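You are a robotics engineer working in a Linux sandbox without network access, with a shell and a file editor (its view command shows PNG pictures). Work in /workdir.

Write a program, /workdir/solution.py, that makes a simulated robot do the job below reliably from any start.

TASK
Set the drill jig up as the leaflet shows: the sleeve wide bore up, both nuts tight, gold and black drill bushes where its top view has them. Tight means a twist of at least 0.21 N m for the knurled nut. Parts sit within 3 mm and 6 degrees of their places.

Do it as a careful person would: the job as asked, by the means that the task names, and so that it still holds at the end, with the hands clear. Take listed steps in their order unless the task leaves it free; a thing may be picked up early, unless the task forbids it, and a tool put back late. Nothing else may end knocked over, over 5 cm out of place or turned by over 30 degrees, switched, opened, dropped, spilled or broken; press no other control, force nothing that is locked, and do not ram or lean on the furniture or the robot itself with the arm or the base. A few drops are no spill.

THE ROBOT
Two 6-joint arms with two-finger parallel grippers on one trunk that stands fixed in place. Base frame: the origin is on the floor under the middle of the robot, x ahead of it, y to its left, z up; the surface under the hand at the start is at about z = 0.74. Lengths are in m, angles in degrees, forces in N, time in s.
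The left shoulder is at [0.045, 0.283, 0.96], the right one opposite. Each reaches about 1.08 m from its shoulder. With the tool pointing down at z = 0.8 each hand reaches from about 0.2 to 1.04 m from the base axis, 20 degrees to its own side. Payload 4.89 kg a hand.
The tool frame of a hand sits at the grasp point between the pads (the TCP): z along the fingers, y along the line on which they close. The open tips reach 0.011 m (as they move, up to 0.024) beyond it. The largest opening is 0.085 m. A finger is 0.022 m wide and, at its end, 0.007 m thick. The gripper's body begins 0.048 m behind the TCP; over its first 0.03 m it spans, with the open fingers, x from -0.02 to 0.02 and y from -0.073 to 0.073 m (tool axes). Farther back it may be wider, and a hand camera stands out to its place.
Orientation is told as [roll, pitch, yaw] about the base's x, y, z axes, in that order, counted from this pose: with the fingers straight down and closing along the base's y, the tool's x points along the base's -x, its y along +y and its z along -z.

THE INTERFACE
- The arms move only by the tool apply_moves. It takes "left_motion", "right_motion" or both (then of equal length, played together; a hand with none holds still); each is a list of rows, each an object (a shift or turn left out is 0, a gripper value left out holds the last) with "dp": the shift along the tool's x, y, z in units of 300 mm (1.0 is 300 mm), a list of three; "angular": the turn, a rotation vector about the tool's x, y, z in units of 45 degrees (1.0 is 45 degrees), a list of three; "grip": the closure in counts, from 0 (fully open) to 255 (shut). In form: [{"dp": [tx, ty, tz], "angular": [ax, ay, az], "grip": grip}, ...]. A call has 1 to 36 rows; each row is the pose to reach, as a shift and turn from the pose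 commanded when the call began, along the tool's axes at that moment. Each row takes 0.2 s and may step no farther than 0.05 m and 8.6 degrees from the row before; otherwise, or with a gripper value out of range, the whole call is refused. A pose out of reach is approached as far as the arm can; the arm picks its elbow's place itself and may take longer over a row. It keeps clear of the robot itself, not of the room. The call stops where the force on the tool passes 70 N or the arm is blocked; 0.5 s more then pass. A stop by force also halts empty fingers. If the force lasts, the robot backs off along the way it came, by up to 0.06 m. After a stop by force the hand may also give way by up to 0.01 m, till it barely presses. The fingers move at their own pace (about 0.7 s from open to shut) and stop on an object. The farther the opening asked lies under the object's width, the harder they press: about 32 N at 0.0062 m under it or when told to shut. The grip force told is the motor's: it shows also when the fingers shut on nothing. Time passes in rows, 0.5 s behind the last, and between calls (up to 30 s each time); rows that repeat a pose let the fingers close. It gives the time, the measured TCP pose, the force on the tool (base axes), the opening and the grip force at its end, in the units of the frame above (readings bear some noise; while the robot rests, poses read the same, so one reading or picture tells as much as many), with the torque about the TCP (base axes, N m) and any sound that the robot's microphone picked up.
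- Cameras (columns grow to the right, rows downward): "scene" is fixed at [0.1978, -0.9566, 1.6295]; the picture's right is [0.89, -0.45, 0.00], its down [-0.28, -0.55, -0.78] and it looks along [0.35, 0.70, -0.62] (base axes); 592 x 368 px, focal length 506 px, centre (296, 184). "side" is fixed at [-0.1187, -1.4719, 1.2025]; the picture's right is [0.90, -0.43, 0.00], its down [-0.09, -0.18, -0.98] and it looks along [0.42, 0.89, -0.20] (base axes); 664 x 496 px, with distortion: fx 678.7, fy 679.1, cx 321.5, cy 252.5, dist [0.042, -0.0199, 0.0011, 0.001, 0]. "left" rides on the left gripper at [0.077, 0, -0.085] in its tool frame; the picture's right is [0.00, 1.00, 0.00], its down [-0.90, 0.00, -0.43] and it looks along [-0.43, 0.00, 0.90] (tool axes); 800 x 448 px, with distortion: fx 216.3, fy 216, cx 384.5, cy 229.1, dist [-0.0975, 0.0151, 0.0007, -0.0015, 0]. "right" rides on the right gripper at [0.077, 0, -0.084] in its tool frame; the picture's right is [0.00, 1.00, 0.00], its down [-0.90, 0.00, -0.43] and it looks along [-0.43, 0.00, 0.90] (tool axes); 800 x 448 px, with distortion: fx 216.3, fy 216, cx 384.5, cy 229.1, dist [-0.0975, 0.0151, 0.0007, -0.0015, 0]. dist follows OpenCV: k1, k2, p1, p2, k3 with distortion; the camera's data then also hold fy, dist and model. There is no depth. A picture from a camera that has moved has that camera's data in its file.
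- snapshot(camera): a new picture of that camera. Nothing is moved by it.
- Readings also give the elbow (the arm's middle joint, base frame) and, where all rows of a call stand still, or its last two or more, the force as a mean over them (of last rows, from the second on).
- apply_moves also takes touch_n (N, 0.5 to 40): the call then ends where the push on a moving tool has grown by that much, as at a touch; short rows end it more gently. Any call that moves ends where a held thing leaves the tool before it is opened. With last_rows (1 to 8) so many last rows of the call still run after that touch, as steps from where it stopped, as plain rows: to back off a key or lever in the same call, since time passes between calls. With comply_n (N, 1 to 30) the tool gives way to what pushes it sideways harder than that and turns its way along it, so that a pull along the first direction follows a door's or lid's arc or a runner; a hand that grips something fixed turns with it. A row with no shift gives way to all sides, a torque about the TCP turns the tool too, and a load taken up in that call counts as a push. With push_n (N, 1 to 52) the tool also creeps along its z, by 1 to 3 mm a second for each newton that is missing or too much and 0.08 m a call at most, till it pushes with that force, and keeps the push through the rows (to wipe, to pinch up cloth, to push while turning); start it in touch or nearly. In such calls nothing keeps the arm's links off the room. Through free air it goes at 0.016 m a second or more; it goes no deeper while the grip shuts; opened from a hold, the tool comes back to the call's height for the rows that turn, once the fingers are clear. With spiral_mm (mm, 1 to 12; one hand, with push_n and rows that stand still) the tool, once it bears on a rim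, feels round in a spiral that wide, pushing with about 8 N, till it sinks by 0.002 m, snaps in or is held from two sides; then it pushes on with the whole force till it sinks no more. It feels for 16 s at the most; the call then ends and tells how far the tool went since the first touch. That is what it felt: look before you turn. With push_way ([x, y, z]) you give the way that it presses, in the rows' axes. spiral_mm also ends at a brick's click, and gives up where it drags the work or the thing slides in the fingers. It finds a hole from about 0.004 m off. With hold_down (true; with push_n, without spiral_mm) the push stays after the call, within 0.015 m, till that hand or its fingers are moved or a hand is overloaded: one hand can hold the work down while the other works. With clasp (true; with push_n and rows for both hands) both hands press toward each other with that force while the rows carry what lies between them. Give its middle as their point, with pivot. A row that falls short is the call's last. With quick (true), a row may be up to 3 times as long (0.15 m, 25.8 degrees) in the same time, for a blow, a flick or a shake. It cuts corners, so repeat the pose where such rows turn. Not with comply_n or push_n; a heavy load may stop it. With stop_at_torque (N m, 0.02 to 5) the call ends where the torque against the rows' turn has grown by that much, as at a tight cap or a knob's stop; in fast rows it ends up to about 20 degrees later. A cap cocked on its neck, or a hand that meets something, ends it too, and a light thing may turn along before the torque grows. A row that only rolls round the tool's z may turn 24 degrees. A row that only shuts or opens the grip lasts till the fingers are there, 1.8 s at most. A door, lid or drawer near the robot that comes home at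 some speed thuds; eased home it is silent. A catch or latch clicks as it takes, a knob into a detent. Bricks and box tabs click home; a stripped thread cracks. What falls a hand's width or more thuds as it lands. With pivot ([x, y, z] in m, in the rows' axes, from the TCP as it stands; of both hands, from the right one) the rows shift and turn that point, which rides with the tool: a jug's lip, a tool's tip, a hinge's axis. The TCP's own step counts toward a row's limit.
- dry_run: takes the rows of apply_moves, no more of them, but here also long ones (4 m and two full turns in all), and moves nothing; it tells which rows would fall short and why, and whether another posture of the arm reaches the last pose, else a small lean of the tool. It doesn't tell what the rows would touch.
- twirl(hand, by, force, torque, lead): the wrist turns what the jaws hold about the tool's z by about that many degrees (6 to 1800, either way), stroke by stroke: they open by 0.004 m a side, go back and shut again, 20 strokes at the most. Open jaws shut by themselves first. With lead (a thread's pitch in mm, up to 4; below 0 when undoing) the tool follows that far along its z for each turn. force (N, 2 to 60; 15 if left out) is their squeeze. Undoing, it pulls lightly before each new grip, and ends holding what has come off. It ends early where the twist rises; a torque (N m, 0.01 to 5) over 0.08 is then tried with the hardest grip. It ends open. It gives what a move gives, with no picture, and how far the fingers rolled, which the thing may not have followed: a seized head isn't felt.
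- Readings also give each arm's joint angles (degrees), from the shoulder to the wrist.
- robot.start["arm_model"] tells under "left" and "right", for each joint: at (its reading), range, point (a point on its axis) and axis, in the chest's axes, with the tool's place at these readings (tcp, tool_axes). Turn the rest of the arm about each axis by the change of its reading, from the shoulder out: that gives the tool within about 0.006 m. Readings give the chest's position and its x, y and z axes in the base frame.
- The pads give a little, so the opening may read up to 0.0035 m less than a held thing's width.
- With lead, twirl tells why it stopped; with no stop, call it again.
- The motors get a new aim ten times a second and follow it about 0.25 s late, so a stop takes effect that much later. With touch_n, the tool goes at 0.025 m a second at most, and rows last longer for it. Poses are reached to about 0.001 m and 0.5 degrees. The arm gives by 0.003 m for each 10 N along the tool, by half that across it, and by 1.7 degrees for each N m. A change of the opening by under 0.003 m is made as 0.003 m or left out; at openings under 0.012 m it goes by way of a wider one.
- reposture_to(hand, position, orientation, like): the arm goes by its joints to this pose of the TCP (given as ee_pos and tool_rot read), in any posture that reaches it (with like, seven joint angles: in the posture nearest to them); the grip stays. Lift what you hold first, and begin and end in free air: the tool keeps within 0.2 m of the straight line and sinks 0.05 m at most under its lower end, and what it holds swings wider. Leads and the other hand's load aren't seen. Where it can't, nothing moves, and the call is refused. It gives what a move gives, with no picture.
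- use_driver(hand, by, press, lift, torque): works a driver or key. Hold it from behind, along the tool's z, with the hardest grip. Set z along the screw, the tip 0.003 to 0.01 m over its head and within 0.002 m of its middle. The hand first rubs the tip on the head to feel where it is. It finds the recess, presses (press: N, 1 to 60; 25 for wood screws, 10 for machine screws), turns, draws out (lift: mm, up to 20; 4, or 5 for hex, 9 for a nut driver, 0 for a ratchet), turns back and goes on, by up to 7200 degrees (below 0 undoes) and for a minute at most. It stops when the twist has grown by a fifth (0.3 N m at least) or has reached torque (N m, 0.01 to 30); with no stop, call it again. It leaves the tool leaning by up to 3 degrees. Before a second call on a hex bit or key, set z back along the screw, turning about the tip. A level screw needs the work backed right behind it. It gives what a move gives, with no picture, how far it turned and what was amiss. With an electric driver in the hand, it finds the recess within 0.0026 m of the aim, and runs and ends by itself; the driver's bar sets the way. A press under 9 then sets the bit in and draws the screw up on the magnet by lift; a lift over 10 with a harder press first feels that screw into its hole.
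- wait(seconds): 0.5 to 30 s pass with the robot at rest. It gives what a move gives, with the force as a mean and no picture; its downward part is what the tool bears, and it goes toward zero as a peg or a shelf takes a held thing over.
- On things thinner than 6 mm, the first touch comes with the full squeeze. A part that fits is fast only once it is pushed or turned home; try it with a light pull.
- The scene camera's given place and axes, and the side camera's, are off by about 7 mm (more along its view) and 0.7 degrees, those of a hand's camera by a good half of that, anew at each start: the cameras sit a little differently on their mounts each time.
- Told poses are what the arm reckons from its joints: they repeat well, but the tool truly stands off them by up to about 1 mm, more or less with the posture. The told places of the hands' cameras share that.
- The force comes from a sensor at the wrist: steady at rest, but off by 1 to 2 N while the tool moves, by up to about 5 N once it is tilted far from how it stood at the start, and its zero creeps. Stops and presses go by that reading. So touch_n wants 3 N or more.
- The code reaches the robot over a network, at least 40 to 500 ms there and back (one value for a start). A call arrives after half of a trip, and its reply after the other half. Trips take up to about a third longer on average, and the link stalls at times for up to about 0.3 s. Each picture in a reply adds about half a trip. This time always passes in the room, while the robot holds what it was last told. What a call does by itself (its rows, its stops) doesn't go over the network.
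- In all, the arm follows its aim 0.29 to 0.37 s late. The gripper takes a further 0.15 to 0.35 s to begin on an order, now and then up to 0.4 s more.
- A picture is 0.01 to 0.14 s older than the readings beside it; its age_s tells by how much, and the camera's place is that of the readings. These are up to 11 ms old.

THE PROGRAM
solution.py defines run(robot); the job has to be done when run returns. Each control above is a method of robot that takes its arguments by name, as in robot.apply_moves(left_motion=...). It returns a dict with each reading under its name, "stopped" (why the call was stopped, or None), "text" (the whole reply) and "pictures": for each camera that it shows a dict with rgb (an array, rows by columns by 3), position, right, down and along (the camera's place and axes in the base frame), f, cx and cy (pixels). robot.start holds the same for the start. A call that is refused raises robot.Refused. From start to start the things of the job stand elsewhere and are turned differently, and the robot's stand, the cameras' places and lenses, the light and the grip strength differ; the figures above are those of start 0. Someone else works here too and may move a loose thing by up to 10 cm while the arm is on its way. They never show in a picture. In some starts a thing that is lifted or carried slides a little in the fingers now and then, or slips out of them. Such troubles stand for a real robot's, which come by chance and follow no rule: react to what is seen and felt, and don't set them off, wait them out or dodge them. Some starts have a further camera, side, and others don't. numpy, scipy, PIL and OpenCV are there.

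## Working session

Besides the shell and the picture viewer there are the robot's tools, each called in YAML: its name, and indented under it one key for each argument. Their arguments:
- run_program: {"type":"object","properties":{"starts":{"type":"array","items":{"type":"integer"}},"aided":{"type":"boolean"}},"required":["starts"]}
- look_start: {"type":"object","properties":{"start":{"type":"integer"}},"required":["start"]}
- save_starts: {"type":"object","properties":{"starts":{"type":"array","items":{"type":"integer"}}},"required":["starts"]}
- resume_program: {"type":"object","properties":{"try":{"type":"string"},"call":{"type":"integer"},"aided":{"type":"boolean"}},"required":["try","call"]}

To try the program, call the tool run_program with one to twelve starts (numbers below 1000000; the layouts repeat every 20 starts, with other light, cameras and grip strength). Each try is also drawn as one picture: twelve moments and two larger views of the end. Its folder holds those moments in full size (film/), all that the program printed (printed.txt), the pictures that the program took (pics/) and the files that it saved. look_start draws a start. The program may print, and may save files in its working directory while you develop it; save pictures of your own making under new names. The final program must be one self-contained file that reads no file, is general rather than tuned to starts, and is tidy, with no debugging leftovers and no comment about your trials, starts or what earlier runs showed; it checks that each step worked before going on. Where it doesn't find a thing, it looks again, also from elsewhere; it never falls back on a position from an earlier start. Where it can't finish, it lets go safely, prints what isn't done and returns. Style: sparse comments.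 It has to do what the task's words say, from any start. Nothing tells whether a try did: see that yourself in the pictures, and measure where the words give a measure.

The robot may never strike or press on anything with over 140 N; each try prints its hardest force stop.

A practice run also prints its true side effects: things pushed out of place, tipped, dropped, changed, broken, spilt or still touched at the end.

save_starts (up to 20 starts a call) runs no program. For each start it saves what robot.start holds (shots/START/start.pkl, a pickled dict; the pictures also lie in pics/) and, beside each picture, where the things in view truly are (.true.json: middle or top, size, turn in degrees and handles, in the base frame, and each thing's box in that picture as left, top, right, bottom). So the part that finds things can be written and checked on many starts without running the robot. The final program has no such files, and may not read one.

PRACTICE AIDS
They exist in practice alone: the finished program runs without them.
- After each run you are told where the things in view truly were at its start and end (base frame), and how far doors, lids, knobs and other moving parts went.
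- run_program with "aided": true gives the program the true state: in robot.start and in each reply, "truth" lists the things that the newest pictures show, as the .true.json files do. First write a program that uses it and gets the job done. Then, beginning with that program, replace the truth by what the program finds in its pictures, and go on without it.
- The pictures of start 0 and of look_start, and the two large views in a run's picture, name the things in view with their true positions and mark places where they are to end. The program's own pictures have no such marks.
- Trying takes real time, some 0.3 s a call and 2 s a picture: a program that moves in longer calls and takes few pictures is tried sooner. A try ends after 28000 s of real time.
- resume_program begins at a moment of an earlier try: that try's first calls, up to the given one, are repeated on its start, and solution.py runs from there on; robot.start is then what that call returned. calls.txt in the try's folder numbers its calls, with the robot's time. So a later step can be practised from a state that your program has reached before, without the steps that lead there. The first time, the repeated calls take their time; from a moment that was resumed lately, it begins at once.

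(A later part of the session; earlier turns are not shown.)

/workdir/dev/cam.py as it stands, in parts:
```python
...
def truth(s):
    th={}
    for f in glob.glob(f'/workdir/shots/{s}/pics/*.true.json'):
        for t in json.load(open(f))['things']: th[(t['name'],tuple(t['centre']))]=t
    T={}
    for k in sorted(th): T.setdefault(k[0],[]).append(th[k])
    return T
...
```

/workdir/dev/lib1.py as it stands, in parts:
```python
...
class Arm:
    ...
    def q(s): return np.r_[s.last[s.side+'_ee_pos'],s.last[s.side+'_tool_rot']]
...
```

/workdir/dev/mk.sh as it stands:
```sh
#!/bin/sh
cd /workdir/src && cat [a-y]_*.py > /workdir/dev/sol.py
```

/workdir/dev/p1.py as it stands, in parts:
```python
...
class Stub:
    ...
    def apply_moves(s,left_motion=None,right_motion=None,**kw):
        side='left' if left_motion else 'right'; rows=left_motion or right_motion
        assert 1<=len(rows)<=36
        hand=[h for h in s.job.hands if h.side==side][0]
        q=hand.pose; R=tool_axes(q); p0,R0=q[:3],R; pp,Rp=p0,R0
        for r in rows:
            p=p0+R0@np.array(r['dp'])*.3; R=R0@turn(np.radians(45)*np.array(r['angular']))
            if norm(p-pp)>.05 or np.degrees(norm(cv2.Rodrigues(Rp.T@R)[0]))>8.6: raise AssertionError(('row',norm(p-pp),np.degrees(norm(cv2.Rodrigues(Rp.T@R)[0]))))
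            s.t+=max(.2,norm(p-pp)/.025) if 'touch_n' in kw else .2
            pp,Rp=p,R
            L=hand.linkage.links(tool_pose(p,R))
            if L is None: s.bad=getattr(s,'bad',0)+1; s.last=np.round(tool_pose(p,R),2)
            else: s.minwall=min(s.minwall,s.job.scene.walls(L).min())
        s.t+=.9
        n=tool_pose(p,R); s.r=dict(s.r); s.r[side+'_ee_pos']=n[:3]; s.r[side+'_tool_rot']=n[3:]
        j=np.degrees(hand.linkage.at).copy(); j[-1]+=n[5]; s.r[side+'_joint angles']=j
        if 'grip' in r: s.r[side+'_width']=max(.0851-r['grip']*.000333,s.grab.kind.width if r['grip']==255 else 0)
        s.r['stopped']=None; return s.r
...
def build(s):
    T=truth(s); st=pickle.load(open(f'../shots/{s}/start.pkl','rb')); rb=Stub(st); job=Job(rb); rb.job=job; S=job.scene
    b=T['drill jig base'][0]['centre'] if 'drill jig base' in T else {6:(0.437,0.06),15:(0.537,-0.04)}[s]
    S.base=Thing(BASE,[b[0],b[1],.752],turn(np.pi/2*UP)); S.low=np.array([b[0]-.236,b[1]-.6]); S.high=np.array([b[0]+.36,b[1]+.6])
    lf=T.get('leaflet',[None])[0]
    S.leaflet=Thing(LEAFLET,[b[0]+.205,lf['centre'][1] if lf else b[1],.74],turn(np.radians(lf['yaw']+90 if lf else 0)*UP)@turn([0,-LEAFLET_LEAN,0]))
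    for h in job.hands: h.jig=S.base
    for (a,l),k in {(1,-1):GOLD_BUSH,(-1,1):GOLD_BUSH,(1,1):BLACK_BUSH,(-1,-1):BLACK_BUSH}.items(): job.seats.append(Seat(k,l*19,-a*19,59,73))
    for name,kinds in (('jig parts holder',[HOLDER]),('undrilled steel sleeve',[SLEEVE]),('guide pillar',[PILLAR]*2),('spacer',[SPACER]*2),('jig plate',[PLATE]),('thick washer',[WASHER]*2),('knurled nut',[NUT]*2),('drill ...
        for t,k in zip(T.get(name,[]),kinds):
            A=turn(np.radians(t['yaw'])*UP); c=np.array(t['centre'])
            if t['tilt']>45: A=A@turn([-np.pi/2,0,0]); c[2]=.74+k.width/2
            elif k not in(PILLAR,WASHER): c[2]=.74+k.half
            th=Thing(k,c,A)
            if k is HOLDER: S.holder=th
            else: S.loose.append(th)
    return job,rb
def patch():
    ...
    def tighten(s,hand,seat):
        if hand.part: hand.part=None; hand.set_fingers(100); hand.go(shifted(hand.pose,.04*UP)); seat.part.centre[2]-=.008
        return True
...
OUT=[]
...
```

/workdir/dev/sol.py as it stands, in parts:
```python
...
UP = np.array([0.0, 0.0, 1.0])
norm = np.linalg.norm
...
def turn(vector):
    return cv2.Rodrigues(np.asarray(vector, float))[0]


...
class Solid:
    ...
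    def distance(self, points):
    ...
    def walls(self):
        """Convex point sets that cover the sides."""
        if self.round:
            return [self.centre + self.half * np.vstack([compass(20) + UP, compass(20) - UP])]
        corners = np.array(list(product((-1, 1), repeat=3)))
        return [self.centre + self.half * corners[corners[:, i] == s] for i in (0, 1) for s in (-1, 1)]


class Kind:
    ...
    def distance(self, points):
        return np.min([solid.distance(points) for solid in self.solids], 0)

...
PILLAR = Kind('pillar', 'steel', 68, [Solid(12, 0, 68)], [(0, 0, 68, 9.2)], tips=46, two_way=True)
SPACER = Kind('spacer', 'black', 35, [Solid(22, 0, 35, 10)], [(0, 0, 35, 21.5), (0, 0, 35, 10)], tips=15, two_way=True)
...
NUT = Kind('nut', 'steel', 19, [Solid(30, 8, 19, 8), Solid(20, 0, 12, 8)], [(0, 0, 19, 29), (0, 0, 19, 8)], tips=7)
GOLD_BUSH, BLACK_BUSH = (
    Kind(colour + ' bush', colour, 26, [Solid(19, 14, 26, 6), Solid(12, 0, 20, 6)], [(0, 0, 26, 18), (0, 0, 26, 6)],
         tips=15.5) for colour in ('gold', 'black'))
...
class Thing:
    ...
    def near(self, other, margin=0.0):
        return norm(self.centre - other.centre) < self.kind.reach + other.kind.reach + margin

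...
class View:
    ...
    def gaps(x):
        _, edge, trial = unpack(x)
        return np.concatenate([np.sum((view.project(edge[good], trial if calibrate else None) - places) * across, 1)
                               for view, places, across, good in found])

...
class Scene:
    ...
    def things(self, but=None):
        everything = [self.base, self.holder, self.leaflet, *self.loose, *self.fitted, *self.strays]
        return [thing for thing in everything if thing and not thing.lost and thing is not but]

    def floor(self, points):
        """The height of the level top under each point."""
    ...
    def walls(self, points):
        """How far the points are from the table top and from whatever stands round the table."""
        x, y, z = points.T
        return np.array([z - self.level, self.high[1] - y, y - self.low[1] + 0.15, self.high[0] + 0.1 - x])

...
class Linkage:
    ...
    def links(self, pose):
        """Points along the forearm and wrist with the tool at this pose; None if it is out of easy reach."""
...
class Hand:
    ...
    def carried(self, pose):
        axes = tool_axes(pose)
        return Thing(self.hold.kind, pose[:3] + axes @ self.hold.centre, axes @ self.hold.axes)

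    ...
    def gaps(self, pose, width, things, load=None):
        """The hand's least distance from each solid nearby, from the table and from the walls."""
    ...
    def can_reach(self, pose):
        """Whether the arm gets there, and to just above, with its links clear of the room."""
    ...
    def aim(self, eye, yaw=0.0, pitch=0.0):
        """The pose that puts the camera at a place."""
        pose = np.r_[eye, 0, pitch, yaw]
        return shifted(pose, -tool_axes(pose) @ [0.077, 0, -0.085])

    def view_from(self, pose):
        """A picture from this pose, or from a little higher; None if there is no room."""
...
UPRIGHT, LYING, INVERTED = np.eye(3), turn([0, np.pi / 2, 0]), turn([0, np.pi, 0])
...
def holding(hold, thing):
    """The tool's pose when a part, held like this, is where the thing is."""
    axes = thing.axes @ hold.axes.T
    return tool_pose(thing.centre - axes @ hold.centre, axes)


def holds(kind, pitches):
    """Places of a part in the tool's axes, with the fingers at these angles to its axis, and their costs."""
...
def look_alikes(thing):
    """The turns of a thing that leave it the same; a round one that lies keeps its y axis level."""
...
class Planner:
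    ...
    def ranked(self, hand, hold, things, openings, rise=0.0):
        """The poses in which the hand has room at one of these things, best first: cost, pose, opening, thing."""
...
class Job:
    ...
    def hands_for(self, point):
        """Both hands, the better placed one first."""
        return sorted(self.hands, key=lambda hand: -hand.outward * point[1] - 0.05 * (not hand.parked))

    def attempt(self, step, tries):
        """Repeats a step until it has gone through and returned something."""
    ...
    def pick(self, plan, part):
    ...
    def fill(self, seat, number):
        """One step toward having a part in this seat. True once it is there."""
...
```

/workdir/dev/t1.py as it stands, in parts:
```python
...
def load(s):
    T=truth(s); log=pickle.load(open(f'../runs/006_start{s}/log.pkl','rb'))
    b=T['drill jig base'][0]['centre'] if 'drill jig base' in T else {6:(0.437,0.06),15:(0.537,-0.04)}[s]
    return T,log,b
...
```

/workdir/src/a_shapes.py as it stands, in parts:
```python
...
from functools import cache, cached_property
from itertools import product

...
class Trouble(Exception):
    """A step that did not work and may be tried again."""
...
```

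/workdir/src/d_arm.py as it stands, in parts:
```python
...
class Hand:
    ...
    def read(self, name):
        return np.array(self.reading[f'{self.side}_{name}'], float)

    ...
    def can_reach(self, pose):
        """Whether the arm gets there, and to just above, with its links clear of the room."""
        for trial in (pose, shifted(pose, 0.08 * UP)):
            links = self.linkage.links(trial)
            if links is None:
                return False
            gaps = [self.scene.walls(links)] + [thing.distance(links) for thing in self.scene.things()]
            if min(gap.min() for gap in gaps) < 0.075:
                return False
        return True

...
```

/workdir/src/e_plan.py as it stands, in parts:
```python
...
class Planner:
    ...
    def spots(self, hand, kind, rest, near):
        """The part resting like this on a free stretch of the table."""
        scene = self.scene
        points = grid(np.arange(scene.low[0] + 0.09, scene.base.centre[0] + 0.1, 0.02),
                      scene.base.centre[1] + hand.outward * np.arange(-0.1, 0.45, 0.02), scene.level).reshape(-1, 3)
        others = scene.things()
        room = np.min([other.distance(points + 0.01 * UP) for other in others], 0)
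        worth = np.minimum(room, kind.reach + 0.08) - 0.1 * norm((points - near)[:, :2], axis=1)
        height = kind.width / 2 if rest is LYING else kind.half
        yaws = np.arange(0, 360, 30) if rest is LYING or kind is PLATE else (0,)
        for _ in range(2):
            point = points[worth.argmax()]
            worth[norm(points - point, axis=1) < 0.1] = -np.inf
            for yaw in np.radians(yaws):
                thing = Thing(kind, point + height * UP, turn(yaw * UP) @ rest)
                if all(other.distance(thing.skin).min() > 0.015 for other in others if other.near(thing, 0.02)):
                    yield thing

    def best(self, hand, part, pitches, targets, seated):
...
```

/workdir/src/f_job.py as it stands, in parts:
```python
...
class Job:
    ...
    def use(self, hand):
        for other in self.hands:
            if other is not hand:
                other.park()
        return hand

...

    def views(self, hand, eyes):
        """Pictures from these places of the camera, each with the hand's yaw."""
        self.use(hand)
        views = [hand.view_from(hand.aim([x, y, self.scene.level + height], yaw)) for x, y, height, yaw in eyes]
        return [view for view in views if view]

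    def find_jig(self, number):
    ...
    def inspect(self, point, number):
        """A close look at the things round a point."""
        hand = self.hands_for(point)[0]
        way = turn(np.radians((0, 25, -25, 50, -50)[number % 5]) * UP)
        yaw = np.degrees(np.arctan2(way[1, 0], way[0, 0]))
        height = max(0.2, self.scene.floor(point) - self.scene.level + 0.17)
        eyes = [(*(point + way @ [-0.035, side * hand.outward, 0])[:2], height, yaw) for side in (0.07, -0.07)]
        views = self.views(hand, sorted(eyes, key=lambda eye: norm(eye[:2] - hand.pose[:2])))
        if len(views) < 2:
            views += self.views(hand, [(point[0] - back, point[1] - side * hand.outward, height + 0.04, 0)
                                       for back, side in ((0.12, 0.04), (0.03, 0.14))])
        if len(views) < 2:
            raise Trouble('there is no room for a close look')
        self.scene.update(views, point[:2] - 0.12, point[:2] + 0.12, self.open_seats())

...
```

```bash
cd /workdir/dev; cat > p2.py <<'EOF'
from p1 import *
for s,name in ((1,'bush'),(14,'plate')):
    job,rb=build(s); S=job.scene; print(S.leaflet.centre,truth(s).get('leaflet'),S.base.centre)
    for part in S.loose:
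        if name in part.kind.name and (s==14 or part.centre[0]>.85):
            h=job.hands_for(part.centre)[0]; hold=next(holds(part.kind,[0]))[1]
            for c,pose,o,th in job.planner.ranked(h,hold,[part],[part.kind.width+.013])[:5]:
                L=h.linkage.links(pose); print(np.round(pose,3),round(c,2),None if L is None else (np.round(S.walls(L).min(1),3),round(S.leaflet.distance(L).min(),3)))
patch(); job,rb=build(15)
try:
    for seat in job.seats:
        hand=job.attempt(lambda n:job.fill(seat,n),4)
        if seat.kind is NUT: job.tighten(hand,seat)
except Unfinished: print(OUT[-6:])
EOF
python3 p2.py; grep -A18 "== 14" summ.txt
```

```text
[ 0.842 -0.04   0.74 ] None [ 0.637 -0.04   0.752]
[0.692 0.01  0.74 ] None [0.487 0.01  0.752]
[0.438 0.478 0.762 0.    0.    5.   ] 0.34 (array([0.164, 0.07 , 1.169, 0.509]), np.float64(0.395))
['nut r 0,2>0,-0 g8/16', 'gold  r 0,48>0,60 g16/4', 'gold  r 0,-29>0,-30 g7/9 TABLE', 'gold  r 0,-30>0,-30 g5/9 TABLE', 'gold  r 0,-30>0,-30 g5/9 TABLE', 'gold  r 0,-30>0,-30 g5/9 TABLE']
== 14 [0.6261, 0.3823, 0.9925] [0.5433, -0.1351, 1.01] [0.0, 0.0, 0.0] [0.0, 0.1, 0.0] [-0.0, 0.0002, 0.96] ['scene', 'right', 'left', 'side']
    drill bush [0.282, -0.097, 0.753] [0.019, 0.019, 0.026] 16.0 0 [0.74, 0.765]
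    drill bush [0.568, -0.112, 0.753] [0.019, 0.019, 0.026] -13.0 0 [0.74, 0.765]
    drill bush [0.599, -0.152, 0.753] [0.019, 0.019, 0.026] 96.0 0 [0.74, 0.765]
    drill bush [0.636, -0.059, 0.753] [0.019, 0.019, 0.026] 149.0 0 [0.74, 0.765]
    drill jig base [0.487, 0.01, 0.784] [0.21, 0.1, 0.089] -90.0 0 [0.74, 0.829]
    guide pillar [0.444, -0.205, 0.779] [0.012, 0.012, 0.068] -76.0 0 [0.745, 0.813]
    guide pillar [0.453, -0.243, 0.779] [0.012, 0.012, 0.068] -76.0 0 [0.745, 0.813]
    jig parts holder [0.436, -0.268, 0.754] [0.17, 0.095, 0.028] -76.0 0 [0.74, 0.768]
    jig plate [0.438, 0.478, 0.747] [0.198, 0.058, 0.014] -175.0 0 [0.74, 0.754]
    knurled nut [0.293, -0.206, 0.75] [0.03, 0.03, 0.019] -13.0 0 [0.74, 0.759]
    knurled nut [0.603, -0.307, 0.75] [0.03, 0.03, 0.019] -24.0 0 [0.74, 0.759]
    spacer [0.288, 0.116, 0.757] [0.022, 0.022, 0.035] 0.0 0 [0.74, 0.775]
    spacer [0.54, 0.165, 0.757] [0.022, 0.022, 0.035] -136.0 0 [0.74, 0.775]
    thick washer [0.465, -0.284, 0.77] [0.023, 0.023, 0.004] -76.0 0 [0.768, 0.772]
    thick washer [0.475, -0.323, 0.77] [0.023, 0.023, 0.004] -76.0 0 [0.768, 0.772]
    undrilled steel sleeve [0.401, 0.185, 0.757] [0.068, 0.068, 0.035] 165.0 0 [0.74, 0.775]
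== 15 [0.5179, 0.2146, 1.0767] [0.6122, -0.2682, 1.0677] [0.0, 0.0, 0.0] [0.0, 0.1, 0.0] [-0.0001, 0.0001, 0.96] ['scene', 'right', 'left', 'side']
    drill bush [0.409, -0.066, 0.753] [0.019, 0.019, 0.026] 78.0 0 [0.74, 0.765]
```

```bash
cd /workdir/dev; cat > p2.py <<'EOF'
from p1 import *
job,rb=build(15); S=job.scene; h=job.hands[0]
for kind in (GOLD_BUSH,NUT,SPACER,PILLAR):
  part=Thing(kind,[.4,-.2,.74+kind.width/2],turn(.3*UP)@LYING); up=Thing(kind,[.4,-.2,.74+kind.half],np.eye(3))
  for c,hold in holds(kind,[-50,-40,40,50]):
    best=None
    for th in look_alikes(part):
        if (th.axes@hold.axes.T)[2,2]<-.55:
            p=holding(hold,th); q=holding(hold,up)
            print(kind.name,round(c,2),np.round(hold.centre*1e3,1),np.round(p[3:]),round(h.gaps(p,kind.width,[])[0]*1e3,1),round(h.gaps(p,kind.width+.013,[])[0]*1e3,1),np.round(q[3:]),round(h.gaps(q,kind.width,[])[0]*1e3,1)); break
  break
EOF
python3 p2.py
```

```text
gold bush 1.89 [ 1.1  0.  25.3] [-0. 40. 17.] 2.4 3.1 [  0. -50.   0.] 2.7
gold bush 1.67 [ 1.1  0.  22.3] [-0. 40. 17.] 0.1 0.8 [  0. -50.   0.] 0.8
gold bush 1.67 [ 1.1  0.  18.3] [-0. 40. 17.] -2.9 -2.3 [  0. -50.   0.] -1.8
gold bush 2.33 [ 3.2  0.  27.1] [-0. 40. 17.] 2.4 3.1 [  0. -50.   0.] 5.5
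gold bush 1.73 [ 3.2  0.  24.1] [-0. 40. 17.] 0.1 0.8 [  0. -50.   0.] 3.6
gold bush 1.67 [ 3.2  0.  20.1] [-0. 40. 17.] -2.9 -2.3 [  0. -50.   0.] 1.0
gold bush 2.0 [ 5.4  0.  25.9] [-0. 40. 17.] 0.1 0.8 [  0. -50.   0.] 6.4
gold bush 1.67 [ 5.4  0.  21.9] [-0. 40. 17.] -2.9 -2.3 [  0. -50.   0.] 3.8
gold bush 2.33 [ 7.5  0.  27.7] [-0. 40. 17.] 0.1 0.8 [  0. -50.   0.] 9.2
gold bush 1.67 [ 7.5  0.  23.7] [-0. 40. 17.] -2.9 -2.3 [  0. -50.   0.] 6.6
gold bush 1.89 [ 9.7  0.  25.5] [-0. 40. 17.] -2.9 -2.3 [  0. -50.   0.] 9.4
gold bush 2.33 [ 0.9  0.  28.4] [-0. 50. 17.] 3.0 3.5 [  0. -40.   0.] 9.6
gold bush 1.8 [ 0.9  0.  25.4] [-0. 50. 17.] 1.1 1.6 [  0. -40.   0.] 7.3
gold bush 1.67 [ 0.9  0.  22.4] [-0. 50. 17.] -0.9 -0.3 [  0. -40.   0.] 5.0
gold bush 1.67 [ 0.9  0.  18.4] [-0. 50. 17.] -3.4 -2.9 [  0. -40.   0.] 2.0
gold bush 2.14 [ 2.7  0.  27.6] [-0. 50. 17.] 1.1 1.6 [  0. -40.   0.] 10.1
gold bush 1.73 [ 2.7  0.  24.6] [-0. 50. 17.] -0.9 -0.3 [  0. -40.   0.] 7.8
gold bush 1.67 [ 2.7  0.  20.6] [-0. 50. 17.] -3.4 -2.9 [  0. -40.   0.] 4.8
gold bush 2.0 [ 4.5  0.  26.7] [-0. 50. 17.] -0.9 -0.3 [  0. -40.   0.] 10.6
gold bush 1.67 [ 4.5  0.  22.7] [-0. 50. 17.] -3.4 -2.9 [  0. -40.   0.] 7.6
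gold bush 1.8 [ 6.3  0.  24.9] [-0. 50. 17.] -3.4 -2.9 [  0. -40.   0.] 10.4
gold bush 2.0 [ 8.1  0.  27. ] [-0. 50. 17.] -3.4 -2.9 [  0. -40.   0.] 13.2
gold bush 2.33 [-0.9  0.  28.4] [   0.  -50. -163.] -0.3 -0.3 [ 0. 40.  0.] 9.6
gold bush 1.8 [-0.9  0.  25.4] [   0.  -50. -163.] -2.2 -2.2 [ 0. 40.  0.] 7.3
gold bush 1.67 [-0.9  0.  22.4] [   0.  -50. -163.] -4.1 -4.1 [ 0. 40.  0.] 5.0
gold bush 1.67 [-0.9  0.  18.4] [   0.  -50. -163.] -6.7 -6.7 [ 0. 40.  0.] 2.0
gold bush 2.14 [-2.7  0.  27.6] [   0.  -50. -163.] -2.2 -2.2 [ 0. 40.  0.] 10.1
gold bush 1.73 [-2.7  0.  24.6] [   0.  -50. -163.] -4.1 -4.1 [ 0. 40.  0.] 7.8
gold bush 1.67 [-2.7  0.  20.6] [   0.  -50. -163.] -6.7 -6.7 [ 0. 40.  0.] 4.8
gold bush 2.0 [-4.5  0.  26.7] [   0.  -50. -163.] -4.1 -4.1 [ 0. 40.  0.] 10.6
gold bush 1.67 [-4.5  0.  22.7] [   0.  -50. -163.] -6.7 -6.7 [ 0. 40.  0.] 7.6
gold bush 1.8 [-6.3  0.  24.9] [   0.  -50. -163.] -6.7 -6.7 [ 0. 40.  0.] 10.4
gold bush 2.0 [-8.1  0.  27. ] [   0.  -50. -163.] -6.7 -6.7 [ 0. 40.  0.] 13.2
gold bush 1.89 [-1.1  0.  25.3] [   0.  -40. -163.] 2.4 3.1 [ 0. 50.  0.] 6.0
gold bush 1.67 [-1.1  0.  22.3] [   0.  -40. -163.] 0.1 0.8 [ 0. 50.  0.] 4.0
gold bush 1.67 [-1.1  0.  18.3] [   0.  -40. -163.] -2.9 -2.3 [ 0. 50.  0.] 1.5
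gold bush 2.33 [-3.2  0.  27.1] [   0.  -40. -163.] 2.4 3.1 [ 0. 50.  0.] 8.8
gold bush 1.73 [-3.2  0.  24.1] [   0.  -40. -163.] 0.1 0.8 [ 0. 50.  0.] 6.8
gold bush 1.67 [-3.2  0.  20.1] [   0.  -40. -163.] -2.9 -2.3 [ 0. 50.  0.] 4.3
gold bush 2.0 [-5.4  0.  25.9] [   0.  -40. -163.] 0.1 0.8 [ 0. 50.  0.] 9.6
gold bush 1.67 [-5.4  0.  21.9] [   0.  -40. -163.] -2.9 -2.3 [ 0. 50.  0.] 7.1
gold bush 2.33 [-7.5  0.  27.7] [   0.  -40. -163.] 0.1 0.8 [ 0. 50.  0.] 12.4
gold bush 1.67 [-7.5  0.  23.7] [   0.  -40. -163.] -2.9 -2.3 [ 0. 50.  0.] 9.9
gold bush 1.89 [-9.7  0.  25.5] [   0.  -40. -163.] -2.9 -2.3 [ 0. 50.  0.] 12.7
```

```bash
cd /workdir/dev; cat > p2.py <<'EOF'
from p1 import *
job,rb=build(15); S=job.scene; h=job.hands[0]; S.loose=[]; S.holder=None
for x,y in ((.45,-.3),(.7,-.1)):
  for az in range(0,360,30):
    part=Thing(GOLD_BUSH,[x,y,.7495],turn(np.radians(az)*UP)@LYING); out=[]
    for pitch in (-50,-40,40,50):
      for c,hold in holds(part.kind,[pitch]):
        r=job.planner.ranked(h,hold,[part],[.032])
        if r: out.append((np.round(r[0][1][4:]).tolist(),h.linkage.links(r[0][1]) is not None,h.can_reach(r[0][1]))); break
    print(x,y,az,out)
EOF
python3 p2.py
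```

```text
0.45 -0.3 0 [([40.0, -0.0], True, True), ([50.0, -0.0], True, True)]
0.45 -0.3 30 [([40.0, 30.0], True, True), ([50.0, 30.0], True, True), ([-40.0, -150.0], True, True)]
0.45 -0.3 60 [([40.0, 60.0], True, True), ([50.0, 60.0], True, True), ([-40.0, -120.0], True, True)]
0.45 -0.3 90 [([40.0, 90.0], True, True), ([50.0, 90.0], True, True), ([-40.0, -90.0], True, True)]
0.45 -0.3 120 [([40.0, 120.0], True, True), ([50.0, 120.0], True, True), ([-40.0, -60.0], True, True)]
0.45 -0.3 150 [([40.0, 150.0], True, True), ([50.0, 150.0], True, True), ([-40.0, -30.0], True, True)]
0.45 -0.3 180 [([-40.0, -0.0], False, False)]
0.45 -0.3 210 [([40.0, -150.0], False, False), ([50.0, -150.0], False, False), ([-40.0, 30.0], False, False)]
0.45 -0.3 240 [([40.0, -120.0], True, True), ([50.0, -120.0], False, False), ([-40.0, 60.0], True, True)]
0.45 -0.3 270 [([40.0, -90.0], True, True), ([50.0, -90.0], True, True), ([-40.0, 90.0], True, True)]
0.45 -0.3 300 [([40.0, -60.0], True, True), ([50.0, -60.0], True, True), ([-40.0, 120.0], True, True)]
0.45 -0.3 330 [([40.0, -30.0], True, True), ([50.0, -30.0], True, True), ([-40.0, 150.0], True, True)]
0.7 -0.1 0 []
0.7 -0.1 30 []
0.7 -0.1 60 []
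0.7 -0.1 90 []
0.7 -0.1 120 [([40.0, 120.0], True, True), ([50.0, 120.0], True, False), ([-40.0, -60.0], True, True)]
0.7 -0.1 150 [([40.0, 150.0], True, True), ([50.0, 150.0], True, False)]
0.7 -0.1 180 []
0.7 -0.1 210 [([40.0, -150.0], True, True), ([50.0, -150.0], True, True), ([-40.0, 30.0], True, True)]
0.7 -0.1 240 [([40.0, -120.0], True, True), ([50.0, -120.0], True, True), ([-40.0, 60.0], True, True)]
0.7 -0.1 270 [([40.0, -90.0], True, True), ([50.0, -90.0], True, True), ([-40.0, 90.0], True, True)]
0.7 -0.1 300 []
0.7 -0.1 330 []
```

```bash
cd /workdir; python3 - <<'EOF'
p='/workdir/src/e_plan.py'; s=open(p).read()
s=s.replace("""                if all(other.distance(thing.skin).min() > 0.015 for other in others if other.near(thing, 0.02)):
                    yield thing
""","""                free = all(other.distance(thing.skin).min() > 0.015 for other in others if other.near(thing, 0.02))
                if free and (rest is not LYING or self.can_raise(hand, thing)):
                    yield thing

    def can_raise(self, hand, thing):
        slanted = (next(holds(thing.kind, [pitch]))[1] for pitch in (-50, 50))
        return any(hand.can_reach(pose) for hold in slanted
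                   for _, pose, _, _ in self.ranked(hand, hold, [thing], [thing.kind.width + 0.013], 0.01))
""")
s=s.replace("others = scene.things()\n        room","others = [other for other in scene.things() if norm(other.centre - near) > 1e-6]\n        room")
open(p,'w').write(s)
p='/workdir/src/d_arm.py'; s=open(p).read()
s=s.replace("< 0.075:","< 0.064:")
open(p,'w').write(s)
EOF
dev/mk.sh; cd dev; sed -i "s/lf\['centre'\]\[1\] if lf else b\[1\]/lf['centre'][1] if lf else b[1]+(.1 if s==1 else 0)/" p1.py
export OMP_NUM_THREADS=1 OPENBLAS_NUM_THREADS=1; (python3 p1.py 1 2 3 4 5 6 7 8 9 > /tmp/a.txt 2>&1 &  python3 p1.py 14 15 16 17 18 19 > /tmp/b.txt 2>&1; wait); cat /tmp/a.txt /tmp/b.txt
```

```text
1 sim 466 cpu 6 wall 0.118 0  sleev l 0,-57>0,-60 g14/15 | pilla r 0,59>0,60 g18/11 | pilla r 0,59>0,60 g24/11 | space l 0,-53>0,-90 g16/9 | space l 0,-54>0,-90 g16/9 | plate l 0,-49>0,-90 g6/7 | washe r 0,-1>0,-75 g3/1 | washe r 0,-1>0,-75 g8/1 | nut r 0,0>0,-0 g8/16 | nut r 0,-1>0,-0 g8/16 | gold  r 0,57>0,60 g16/4 | gold  r 0,51>0,60 g16/4 | black r 0,-60>0,-75 g16/4 | black r 0,-75>0,-75 g13/4
2 sim 469 cpu 7 wall 0.076 0  sleev l 0,-55>0,-60 g14/15 | pilla r 0,57>0,60 g25/11 | pilla r 0,57>0,60 g29/11 | space l 0,58>0,90 g16/9 | space l 0,-55>0,-90 g16/9 | plate l 0,-27>0,-90 g6/7 | washe r 0,-33>0,-75 g3/1 | washe r 0,-33>0,-75 g8/1 | nut r 0,33>0,30 g8/16 | nut l 0,4>0,-0 g8/16 | gold  l 0,56>0,60 g16/4 | gold  r 0,47>0,60 g16/4 | black r 0,-49>0,-75 g16/4 | black r 0,-74>0,-75 g16/4
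3 sim 457 cpu 6 wall 0.079 0  sleev l 0,58>0,60 g14/15 | pilla r 0,53>0,60 g17/11 | pilla r 0,53>0,60 g24/11 | space r 0,-46>0,-90 g16/9 | space l 0,-60>0,-90 g16/9 | plate l 0,-56>0,-90 g6/7 | washe r 0,-7>0,-75 g3/1 | washe r 0,-7>0,-75 g8/1 | nut l 0,-5>0,-0 g8/16 | nut r 0,7>0,-0 g8/16 | gold  r 0,50>0,60 g16/4 | gold  r 0,51>0,60 g16/4 | black r 0,-34>0,-75 g16/4 | black r 0,-59>0,-75 g16/4
4 sim 457 cpu 6 wall 0.073 0  sleev l 0,-60>0,-60 g14/15 | pilla r 0,-59>0,-60 g18/11 | pilla r 0,-59>0,-60 g24/11 | space l 0,57>0,90 g16/9 | space l 0,-54>0,-90 g16/9 | plate l 0,-28>0,-90 g6/7 | washe r 0,1>0,75 g3/1 | washe r 0,1>0,75 g8/1 | nut r 0,-7>0,-0 g8/16 | nut r 0,-0>0,-0 g8/16 | gold  r 0,51>0,60 g16/4 | gold  r 0,63>0,60 g12/4 | black r 0,-64>0,-75 g16/4 | black r 0,-64>0,-75 g16/4
5 sim 534 cpu 7 wall 0.164 32 [ 6.1000e-01 -9.0000e-02  8.7000e-01  0.0000e+00  0.0000e+00 -1.7367e+02] sleev l 0,-56>0,-60 g14/15 | pilla r 0,-49>0,-60 g21/11 | pilla r 0,-49>0,-60 g27/11 | space l 0,55>0,90 g16/9 | space l 0,-49>0,-90 g16/9 | plate l 0,83>0,90 g6/7 | washe r 0,26>0,75 g3/1 | washe r 0,26>0,75 g8/1 | nut r 0,-1>0,-0 g8/16 | nut r 0,1>0,-0 g8/16 | gold  r 0,41>0,60 g16/4 | gold  r 0,51>0,60 g16/4 | black r 0,-99>0,-75 g16/4 | black r 0,-52>0,-75 g16/4
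6 sim 459 cpu 6 wall 0.072 0  sleev l 0,-53>0,-60 g14/15 | pilla r 0,-61>0,-60 g22/11 | pilla r 0,-61>0,-60 g27/11 | space l 0,56>0,90 g16/9 | space l 0,-53>0,-90 g16/9 | plate l 0,34>0,90 g6/7 | washe r 0,14>0,75 g3/1 | washe r 0,14>0,75 g8/1 | nut r 0,-12>0,-15 g8/16 | nut r 0,6>0,-0 g8/16 | gold  l 0,39>0,60 g16/4 | gold  l 0,51>0,60 g16/4 | black r 0,-40>0,-75 g16/4 | black r 0,-67>0,-75 g16/4
7 sim 462 cpu 6 wall 0.092 0  sleev l 0,-57>0,-60 g14/15 | pilla r 0,56>0,60 g22/11 | pilla r 0,56>0,60 g26/11 | space r 0,-58>0,-90 g16/9 | space l 0,-58>0,-90 g16/9 | plate l 0,81>0,90 g6/7 | washe r 0,-19>0,-75 g2/1 | washe r 0,-19>0,-75 g8/1 | nut r 0,17>0,15 g8/16 | nut r 0,2>0,-0 g8/16 | gold  r 0,56>0,60 g16/4 | gold  r 0,60>0,60 g16/4 | black r 0,-64>0,-75 g16/4 | black r 0,-54>0,-75 g16/4
8 sim 462 cpu 6 wall 0.083 0  sleev l 0,-48>0,-60 g14/15 | pilla r 0,60>0,60 g18/11 | pilla r 0,-60>0,-60 g24/11 | space l 0,54>0,90 g16/9 | space l 0,-59>0,-90 g16/9 | plate l 0,81>0,90 g6/7 | washe r 0,0>0,-75 g3/1 | washe r 0,0>0,-75 g8/1 | nut r 0,5>0,-0 g8/16 | nut r 0,-4>0,-0 g8/16 | gold  r 0,51>0,60 g16/4 | gold  r 0,49>0,60 g16/4 | black r 0,-64>0,-75 g16/4 | black r 0,-61>0,-75 g16/4
9 sim 508 cpu 7 wall 0.106 0  sleev l 0,58>0,60 g14/15 | pilla r 0,-57>0,-60 g18/11 | pilla r 0,-57>0,-60 g24/11 | space l 0,54>0,90 g16/9 | space l 0,58>0,90 g16/9 | plate l 0,27>0,90 g6/7 | washe r 0,3>0,75 g3/1 | washe r 0,3>0,75 g8/1 | nut l 0,2>0,-0 g8/16 | nut r 0,6>0,-0 g8/16 | gold  l 0,57>0,60 g16/4 | gold  r 0,48>0,60 g16/4 | black l 0,-53>0,-75 g16/4 | black r 0,-62>0,-75 g16/4
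14 sim 452 cpu 6 wall 0.07 0  sleev l 0,-60>0,-60 g14/15 | pilla r 0,-61>0,-60 g21/11 | pilla r 0,-61>0,-60 g27/11 | space l 0,59>0,90 g16/9 | space l 0,-60>0,-90 g16/9 | plate l 0,5>0,90 g6/7 | washe r 0,14>0,75 g3/1 | washe r 0,14>0,75 g8/1 | nut r 0,2>0,-0 g8/16 | nut r 0,6>0,-0 g8/16 | gold  r 0,51>0,60 g16/4 | gold  r 0,61>0,60 g16/4 | black r 0,-58>0,-75 g16/4 | black r 0,-61>0,-75 g16/4
15 sim 591 cpu 8 wall 0.11 87 [   0.37   -0.21    0.82    0.     22.31 -159.23] sleev l 0,-53>0,-60 g14/15 | pilla r 0,-56>0,-60 g18/11 | pilla r 0,-56>0,-60 g24/11 | space r 0,60>0,90 g16/9 | space l 0,61>0,90 g16/9 | plate l 0,58>0,90 g6/7 | washe r 0,4>0,75 g3/1 | washe r 0,4>0,75 g8/1 | nut r 0,4>0,-0 g8/16 | nut r 0,2>0,-0 g8/16 | gold  r 0,48>0,60 g16/4 | gold  r 0,-29>0,-30 g7/9 TABLE | gold  r 50,150>-40,-45 g1/12 TABLE | gold  r 0,60>0,60 g14/4 | black r 0,-55>0,-75 g16/4 | black r 0,-34>0,-75 g15/4
16 sim 455 cpu 6 wall 0.164 0  sleev r 0,-56>0,-60 g14/15 | pilla r 0,60>0,60 g18/11 | pilla r 0,-60>0,-60 g24/11 | space l 0,58>0,90 g16/9 | space l 0,-63>0,-90 g16/9 | plate l 0,19>0,90 g6/7 | washe r 0,0>0,-75 g3/1 | washe r 0,0>0,-75 g8/1 | nut r 0,2>0,-0 g8/16 | nut r 0,-6>0,-0 g8/16 | gold  r 0,-56>0,60 g11/4 | gold  l 0,57>0,60 g16/4 | black l 0,-26>0,-75 g16/4 | black r 0,-6>0,-75 g7/4
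17 sim 499 cpu 7 wall 0.092 0  sleev l 0,59>0,60 g14/15 | pilla r 0,-55>0,-60 g18/11 | pilla r 0,-55>0,-60 g24/11 | space l 0,59>0,90 g16/9 | space l 0,-54>0,-90 g16/9 | plate l 0,-19>0,-90 g6/7 | washe r 0,5>0,75 g3/1 | washe r 0,5>0,75 g8/1 | nut r 0,-2>0,-0 g8/16 | nut r 0,-6>0,-0 g8/16 | gold  r 0,14>0,60 g16/4 | gold  r -40,-49>50,-45 g3/9 TABLE | gold  r 0,60>0,60 g14/4 | black l 0,-43>0,-75 g16/4 | black r 0,-64>0,-75 g16/4
Trying again: there is no room for a close look.
Trying again: there is no room for a close look.
18 sim 498 cpu 6 wall 0.08 0  sleev l 0,53>0,60 g14/15 | pilla r 0,58>0,60 g17/11 | pilla r 0,58>0,60 g23/11 | space l 0,56>0,90 g16/9 | space l 0,55>0,90 g16/9 | plate l 0,2>0,90 g6/7 | washe r 0,-2>0,-75 g3/1 | washe r 0,-2>0,-75 g8/1 | nut l 0,0>0,-0 g8/16 | nut r 0,-9>0,-15 g8/16 | gold  l 0,59>0,60 g16/4 | gold  r 0,36>0,60 g15/4 | black r 0,-45>0,-75 g16/4 | black r 0,-56>0,-75 g16/4
19 sim 470 cpu 6 wall 0.072 0  sleev l 0,55>0,60 g14/15 | pilla r 0,-54>0,-60 g18/11 | pilla r 0,-54>0,-60 g24/11 | space l 0,-61>0,-90 g16/9 | space l 0,-56>0,-90 g16/9 | plate l 0,5>0,90 g6/7 | washe r 0,6>0,75 g3/1 | washe r 0,6>0,75 g8/1 | nut l 0,6>0,-0 g8/16 | nut r 0,2>0,-0 g8/16 | gold  r 0,57>0,60 g16/4 | gold  r 0,58>0,60 g16/4 | black l 0,-37>0,-75 g16/4 | black l 0,-33>0,-75 g16/4
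```

```bash
cd /workdir; python3 - <<'EOF'
p='/workdir/src/f_job.py'; s=open(p).read()
s=s.replace('''    def views(self, hand, eyes):
        """Pictures from these places of the camera, each with the hand's yaw."""
        self.use(hand)
        views = [hand.view_from(hand.aim([x, y, self.scene.level + height], yaw)) for x, y, height, yaw in eyes]
        return [view for view in views if view]
''','''    def views(self, hand, eyes, count=None):
        """Pictures from those of these places of the camera, each with the hand's yaw, that there is room for."""
        self.use(hand)
        views = (hand.view_from(hand.aim([x, y, self.scene.level + height], yaw)) for x, y, height, yaw in eyes)
        return list(islice(filter(None, views), count))
''')
a=s.index("        way = turn(np.radians((0, 25, -25, 50, -50)"); b=s.index("        if len(views) < 2:\n            raise Trouble('there is no room for a close look')")
s=s[:a]+'''        yaw = (0, 30, -30, 60, -60)[number % 5]
        height = max(0.2, self.scene.floor(point) - self.scene.level + 0.17)
        offsets = ((-0.035, 0.07), (-0.035, -0.07), (-0.12, 0), (-0.1, -0.15), (0.03, -0.17), (-0.16, -0.08))
        places = [(point + turn(np.radians(yaw) * UP) @ [ahead, out * hand.outward, 0])[:2] for ahead, out in offsets]
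        places[:2] = sorted(places[:2], key=lambda place: norm(place - hand.pose[:2]))
        views = self.views(hand, [(*place, height, yaw) for place in places], 2)
'''+s[b:]
open(p,'w').write(s)
p='/workdir/src/a_shapes.py'; s=open(p).read()
s=s.replace("from itertools import product","from itertools import islice, product")
open(p,'w').write(s)
EOF
dev/mk.sh; cd dev; cat > p2.py <<'EOF'
from p1 import *
import traceback
patch(); om=Hand.move; n=[0]
def move(s,*way,**k):
    if any(abs(w[5])>166 for w in way) and n[0]<2: n[0]+=1; traceback.print_stack(limit=5); print(np.round(s.pose,2),np.round(way[-1],2),s.linkage.axes[:,2])
    return om(s,*way,**k)
Hand.move=move
job,rb=build(5)
for seat in job.seats:
        hand=job.attempt(lambda n:job.fill(seat,n),4)
        if seat.kind is NUT: job.tighten(hand,seat)
EOF
python3 p2.py; python3 p1.py 18
```

```text
[ 5.90e-01 -1.20e-01  7.80e-01  0.00e+00  0.00e+00  2.61e+02] [ 5.90e-01 -1.20e-01  7.80e-01  0.00e+00  0.00e+00  2.61e+02] [ 1.e+00  0.e+00  0.e+00  0.e+00  0.e+00 -1.e-04 -1.e+00]
[ 5.90e-01 -1.20e-01  7.80e-01  0.00e+00  0.00e+00  2.61e+02] [ 5.90e-01 -1.20e-01  8.00e-01  0.00e+00  0.00e+00  2.61e+02] [ 1.e+00  0.e+00  0.e+00  0.e+00  0.e+00 -1.e-04 -1.e+00]
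18 sim 485 cpu 7 wall 0.08 0  sleev l 0,53>0,60 g14/15 | pilla r 0,58>0,60 g17/11 | pilla r 0,58>0,60 g23/11 | space l 0,56>0,90 g16/9 | space l 0,55>0,90 g16/9 | plate l 0,2>0,90 g6/7 | washe r 0,-2>0,-75 g3/1 | washe r 0,-2>0,-75 g8/1 | nut l 0,0>0,-0 g8/16 | nut r 0,-9>0,-15 g8/16 | gold  l 0,59>0,60 g16/4 | gold  r 0,36>0,60 g15/4 | black r 0,-45>0,-75 g16/4 | black r 0,-56>0,-75 g16/4  File "/workdir/dev/p2.py", line 10, in <lambda>
    hand=job.attempt(lambda n:job.fill(seat,n),4)
  File "/workdir/dev/sol.py", line 1434, in fill
    self.pick(plan, part)
  File "/workdir/dev/sol.py", line 1349, in pick
    hand.set_fingers(255)
  File "/workdir/dev/sol.py", line 919, in set_fingers
    self.move(self.pose, grip=grip)
  File "/workdir/dev/p2.py", line 5, in move
    if any(abs(w[5])>166 for w in way) and n[0]<2: n[0]+=1; traceback.print_stack(limit=5); print(np.round(s.pose,2),np.round(way[-1],2),s.linkage.axes[:,2])
  File "/workdir/dev/sol.py", line 1191, in attempt
    if result := step(number):
  File "/workdir/dev/p2.py", line 10, in <lambda>
    hand=job.attempt(lambda n:job.fill(seat,n),4)
  File "/workdir/dev/sol.py", line 1434, in fill
    self.pick(plan, part)
  File "/workdir/dev/sol.py", line 1355, in pick
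    if hand.move(shifted(hand.pose, 0.02 * UP), step=0.005, touch_n=25):
  File "/workdir/dev/p2.py", line 5, in move
    if any(abs(w[5])>166 for w in way) and n[0]<2: n[0]+=1; traceback.print_stack(limit=5); print(np.round(s.pose,2),np.round(way[-1],2),s.linkage.axes[:,2])
```

```bash
cd /workdir; sed -i 's/j\[-1\]+=n\[5\]/j[-1]+=n[5]*hand.linkage.axes[-1,2]/' dev/p1.py; ls runs/006_start6/pics | head -12; head -8 runs/006_start6/calls.txt; python3 - <<'EOF'
import pickle,cv2,numpy as np,glob
log=pickle.load(open('/workdir/runs/006_start6/log.pkl','rb'))
p=log[1][1]['pictures']['right']; f=sorted(glob.glob('/workdir/runs/006_start6/pics/*right.png'))
print({k:(v if k!='rgb' else v.shape) for k,v in p.items()}, list(log[1][1]))
for g in f[:3]: print(g,np.abs(cv2.imread(g)[...,::-1].astype(int)-p['rgb']).max())
EOF
df -h /workdir | tail -1
```

```text
000_left.json
000_left.png
000_right.json
000_right.png
000_scene.json
000_scene.png
000_side.json
000_side.png
003_right.json
003_right.png
006_right.json
006_right.png
1 2.4 s apply_moves
2 4.5 s apply_moves
3 4.9 s snapshot
4 7.6 s apply_moves
5 8.0 s snapshot
6 10.8 s apply_moves
7 11.2 s snapshot
8 13.9 s apply_moves
{'position': array([ 0.4979, -0.26  ,  1.0095]), 'right': array([3.e-04, 1.e+00, 5.e-04]), 'down': array([ 9.029e-01, -5.000e-04,  4.301e-01]), 'along': array([ 4.301e-01,  4.000e-04, -9.029e-01]), 'f': 216.3, 'cx': 384.5, 'cy': 229.1, 'fy': 216.0, 'dist': array([-0.0975,  0.0151,  0.0007, -0.0015,  0.    ]), 'model': 'radial', 'age_s': 0.038, 'rgb': (448, 800, 3)} ['stopped', 'text', 'taken', 'truth', 'pictures', 'rep']
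/workdir/runs/006_start6/pics/000_right.png 189
/workdir/runs/006_start6/pics/003_right.png 0
/workdir/runs/006_start6/pics/006_right.png 191
/dev/vda        252G  2.0G   80G   3% /
```

```bash
cd /workdir; cat > src/z_dev.py <<'EOF'


# ================================================================ development harness
import pickle, traceback, time as _time
LOG, EV, VIEWS, NOTES = [], [], {}, []
_NAME = {'sleeve': 'undrilled steel sleeve', 'pillar': 'guide pillar', 'spacer': 'spacer', 'washer': 'thick washer', 'nut': 'knurled nut',
         'gold bush': 'drill bush', 'black bush': 'drill bush', 'holder': 'jig parts holder', 'plate': 'jig plate'}


class Spy:
    def __init__(s, robot):
        s.r, s.start, s.Refused, s.t = robot, robot.start, robot.Refused, 0
        LOG.append(('start', {}, s.strip(robot.start)))

    def strip(s, rep):
        rep = dict(rep)
        rep['pictures'] = {k: {a: b for a, b in p.items() if a != 'rgb'} for k, p in (rep.get('pictures') or {}).items()}
        return rep

    def __getattr__(s, name):
        def call(**kw):
            try:
                rep = getattr(s.r, name)(**kw)
            except s.Refused as e:
                LOG.append((name, kw, {'refused': str(e)}))
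                raise
            LOG.append((name, kw, s.strip(rep)))
            s.t = rep.get('t', s.t)
            return rep
        return call


def _t(th):
    return th and (th.kind.name, th.centre.copy(), th.axes.copy(), th.lost, th.dropped, th.quality)


def _scene(S):
    return dict(level=S.level, low=S.low, high=S.high, base=_t(S.base), holder=_t(S.holder), leaflet=_t(S.leaflet),
                **{k: [_t(t) for t in getattr(S, k)] for k in ('loose', 'fitted', 'strays')})


def _note(*a):
    t = [e[2]['t'] for e in LOG if 't' in e[2]][-1]
    NOTES.append(f'#{len(LOG) - 1} {t:.0f}s ' + ' '.join(str(np.round(x, 1).tolist()) if isinstance(x, (np.ndarray, float)) else str(x) for x in a))


def _off(th):
    truth = [e[2]['truth'] for e in LOG if e[0] == 'snapshot' and e[2].get('truth') is not None][-1:]
    c = [t for t in (truth[0] if truth else []) if t['name'] == _NAME[th.kind.name]]
    if not c:
        return ''
    t = min(c, key=lambda t: norm(th.centre - t['centre']))
    return f"err{np.round((th.centre - t['centre']) * 1e3, 1).tolist()} tilt{th.tilt:.0f}/{t['tilt']}"


def _wrap(cls, name):
    def deco(f):
        old = getattr(cls, name)
        setattr(cls, name, lambda *a, **k: f(old, *a, **k))
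    return deco


@_wrap(Hand, 'look')
def _(old, h):
    casts = list(h.camera.casts)
    v = old(h)
    v.n = len(LOG) - 1
    VIEWS[v.n] = dict(side=h.side, pose=h.pose, width=h.width, lens=h.camera.lens, casts=casts, scene=_scene(h.scene))
    return v


@_wrap(Hand, 'feel')
def _(old, h, p, *a):
    z = old(h, p, *a)
    _note('feel', h.side, (z - p[2]) * 1e3)
    return z


@_wrap(Scene, 'update')
def _(old, S, views, low, high, places=()):
    before, t0 = _scene(S), _time.process_time()
    old(S, views, low, high, places)
    EV.append(('update', [v.n for v in views], low, high, [_t(p) for p in places], before, _scene(S)))
    ch = [f'{p.kind.name} ' + ('LOST' if p.lost else f'{np.round(p.centre, 3).tolist()} t{p.tilt:.0f} q{p.quality:.2f}')
          for p, b in zip([S.holder] + S.loose, [before['holder']] + before['loose'])
          if p.lost != b[3] or (p.lost and len(views) > 3) or (not p.lost and norm(p.centre - b[1]) > 0.004)]
    _note('update', len(views), f'{_time.process_time() - t0:.1f}s', '; '.join(ch), *(f'STRAY {p.kind.name} {np.round(p.centre, 3).tolist()}' for p in S.strays))


@_wrap(Planner, 'plan')
def _(old, P, hands, part, seat):
    p = old(P, hands, part, seat)
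    _note('PLAN', part.kind.name, f'q{part.quality:.2f}', _off(part), p.hand.side, p.pick[3:], holding(p.hold, p.target)[3:], 'seat' if p.seated else f'table t{p.target.tilt:.0f}')
    return p


@_wrap(Job, 'sighted')
def _(old, J, thing, view, *a):
    r = old(J, thing, view, *a)
    EV.append(('sighted', view.n, _t(thing), _t(r), _scene(J.scene)))
    _note(' sighted', thing.kind.name, *(['NO'] if not r else ['same' if r is thing else (r.centre - thing.centre) * 1e3]), _off(r or thing))
    return r


@_wrap(Job, 'check_hold')
def _(old, J, hand):
    before, n = hand.carried(hand.pose), len(LOG)
    try:
        old(J, hand)
    finally:
        EV.append(('hold', [k for k in VIEWS if k >= n], _t(before), _t(hand.hold), _scene(J.scene)))
    _note(' hold', _off(before), (hand.carried(hand.pose).centre - before.centre) * 1e3)


@_wrap(Job, 'insert')
def _(old, J, hand, target, depth):
    n = len(LOG)
    try:
        return old(J, hand, target, depth)
    finally:
        pose = holding(hand.hold, target)
        _note(' insert', *[('spiral' if 'spiral_mm' in kw else 'touch' if r['stopped'] else 'down') + str(np.round((r[hand.side + '_ee_pos'] - pose[:3]) * 1e3, 1).tolist())
                           for name, kw, r in LOG[n:] if ('touch_n' in kw or 'push_n' in kw) and 'stopped' in r])


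@_wrap(Job, 'tighten')
def _(old, J, hand, *a):
    n = len(LOG)
    try:
        return old(J, hand, *a)
    finally:
        _note(' twirl', *[(r.get('fingers rolled'), r[hand.side + '_ee_pos'][2], (r['stopped'] or '')[:40]) for name, kw, r in LOG[n:] if name == 'twirl' and 'stopped' in r])


_run, _print = run, print


def print(*a):
    _note('!!', *a)
    _print(NOTES[-1])


def run(robot):
    try:
        _run(Spy(robot))
    except Exception:
        print(traceback.format_exc()[-900:])
    finally:
        _note('end')
        _print(NOTES[-1])
        open('notes.txt', 'w').write('\n'.join(NOTES) + '\n')
        pickle.dump(dict(log=LOG, ev=EV, views=VIEWS), open('log.pkl', 'wb'))
EOF
cat > dev/mk.sh <<'EOF'
#!/bin/sh
# no argument: dev/sol.py only; "dev": also solution.py with the harness; "final": solution.py clean
cd /workdir/src && cat [a-y]_*.py > /workdir/dev/sol.py
[ "$1" = dev ] && cat /workdir/dev/sol.py z_dev.py $2 > /workdir/solution.py
[ "$1" = final ] && cp /workdir/dev/sol.py /workdir/solution.py
exit 0
EOF
dev/mk.sh dev; python3 -c "import solution"; python3 -m pyflakes solution.py 2>&1 | head; grep -n "twirl" runs/005_start0/printed.txt | tail -1 | cut -c100-600; cd dev; python3 p1.py 5 15
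```

```text
python3.13: No module named pyflakes
 w 0.0448 0.0 ['fingers rolled: 129.0', 'strokes: 3', 'stopped: the twist at the wrist rose to the torque asked for']
5 sim 448 cpu 6 wall 0.164 0  sleev l 0,-56>0,-60 g14/15 | pilla r 0,-49>0,-60 g21/11 | pilla r 0,-49>0,-60 g27/11 | space l 0,55>0,90 g16/9 | space l 0,-49>0,-90 g16/9 | plate l 0,83>0,90 g6/7 | washe r 0,26>0,75 g3/1 | washe r 0,26>0,75 g8/1 | nut r 0,-1>0,-0 g8/16 | nut r 0,1>0,-0 g8/16 | gold  r 0,41>0,60 g16/4 | gold  r 0,51>0,60 g16/4 | black r 0,-99>0,-75 g16/4 | black r 0,-52>0,-75 g16/4
15 sim 515 cpu 7 wall 0.11 5 [  0.38  -0.28   0.83   0.   -33.79 -31.55] sleev l 0,-53>0,-60 g14/15 | pilla r 0,-56>0,-60 g18/11 | pilla r 0,-56>0,-60 g24/11 | space r 0,60>0,90 g16/9 | space l 0,61>0,90 g16/9 | plate l 0,58>0,90 g6/7 | washe r 0,4>0,75 g3/1 | washe r 0,4>0,75 g8/1 | nut r 0,4>0,-0 g8/16 | nut r 0,2>0,-0 g8/16 | gold  r 0,48>0,60 g16/4 | gold  r 0,-29>0,-30 g7/9 TABLE | gold  r 50,150>-40,-45 g1/12 TABLE | gold  r 0,60>0,60 g14/4 | black r 0,-55>0,-75 g16/4 | black r 0,-34>0,-75 g15/4
```

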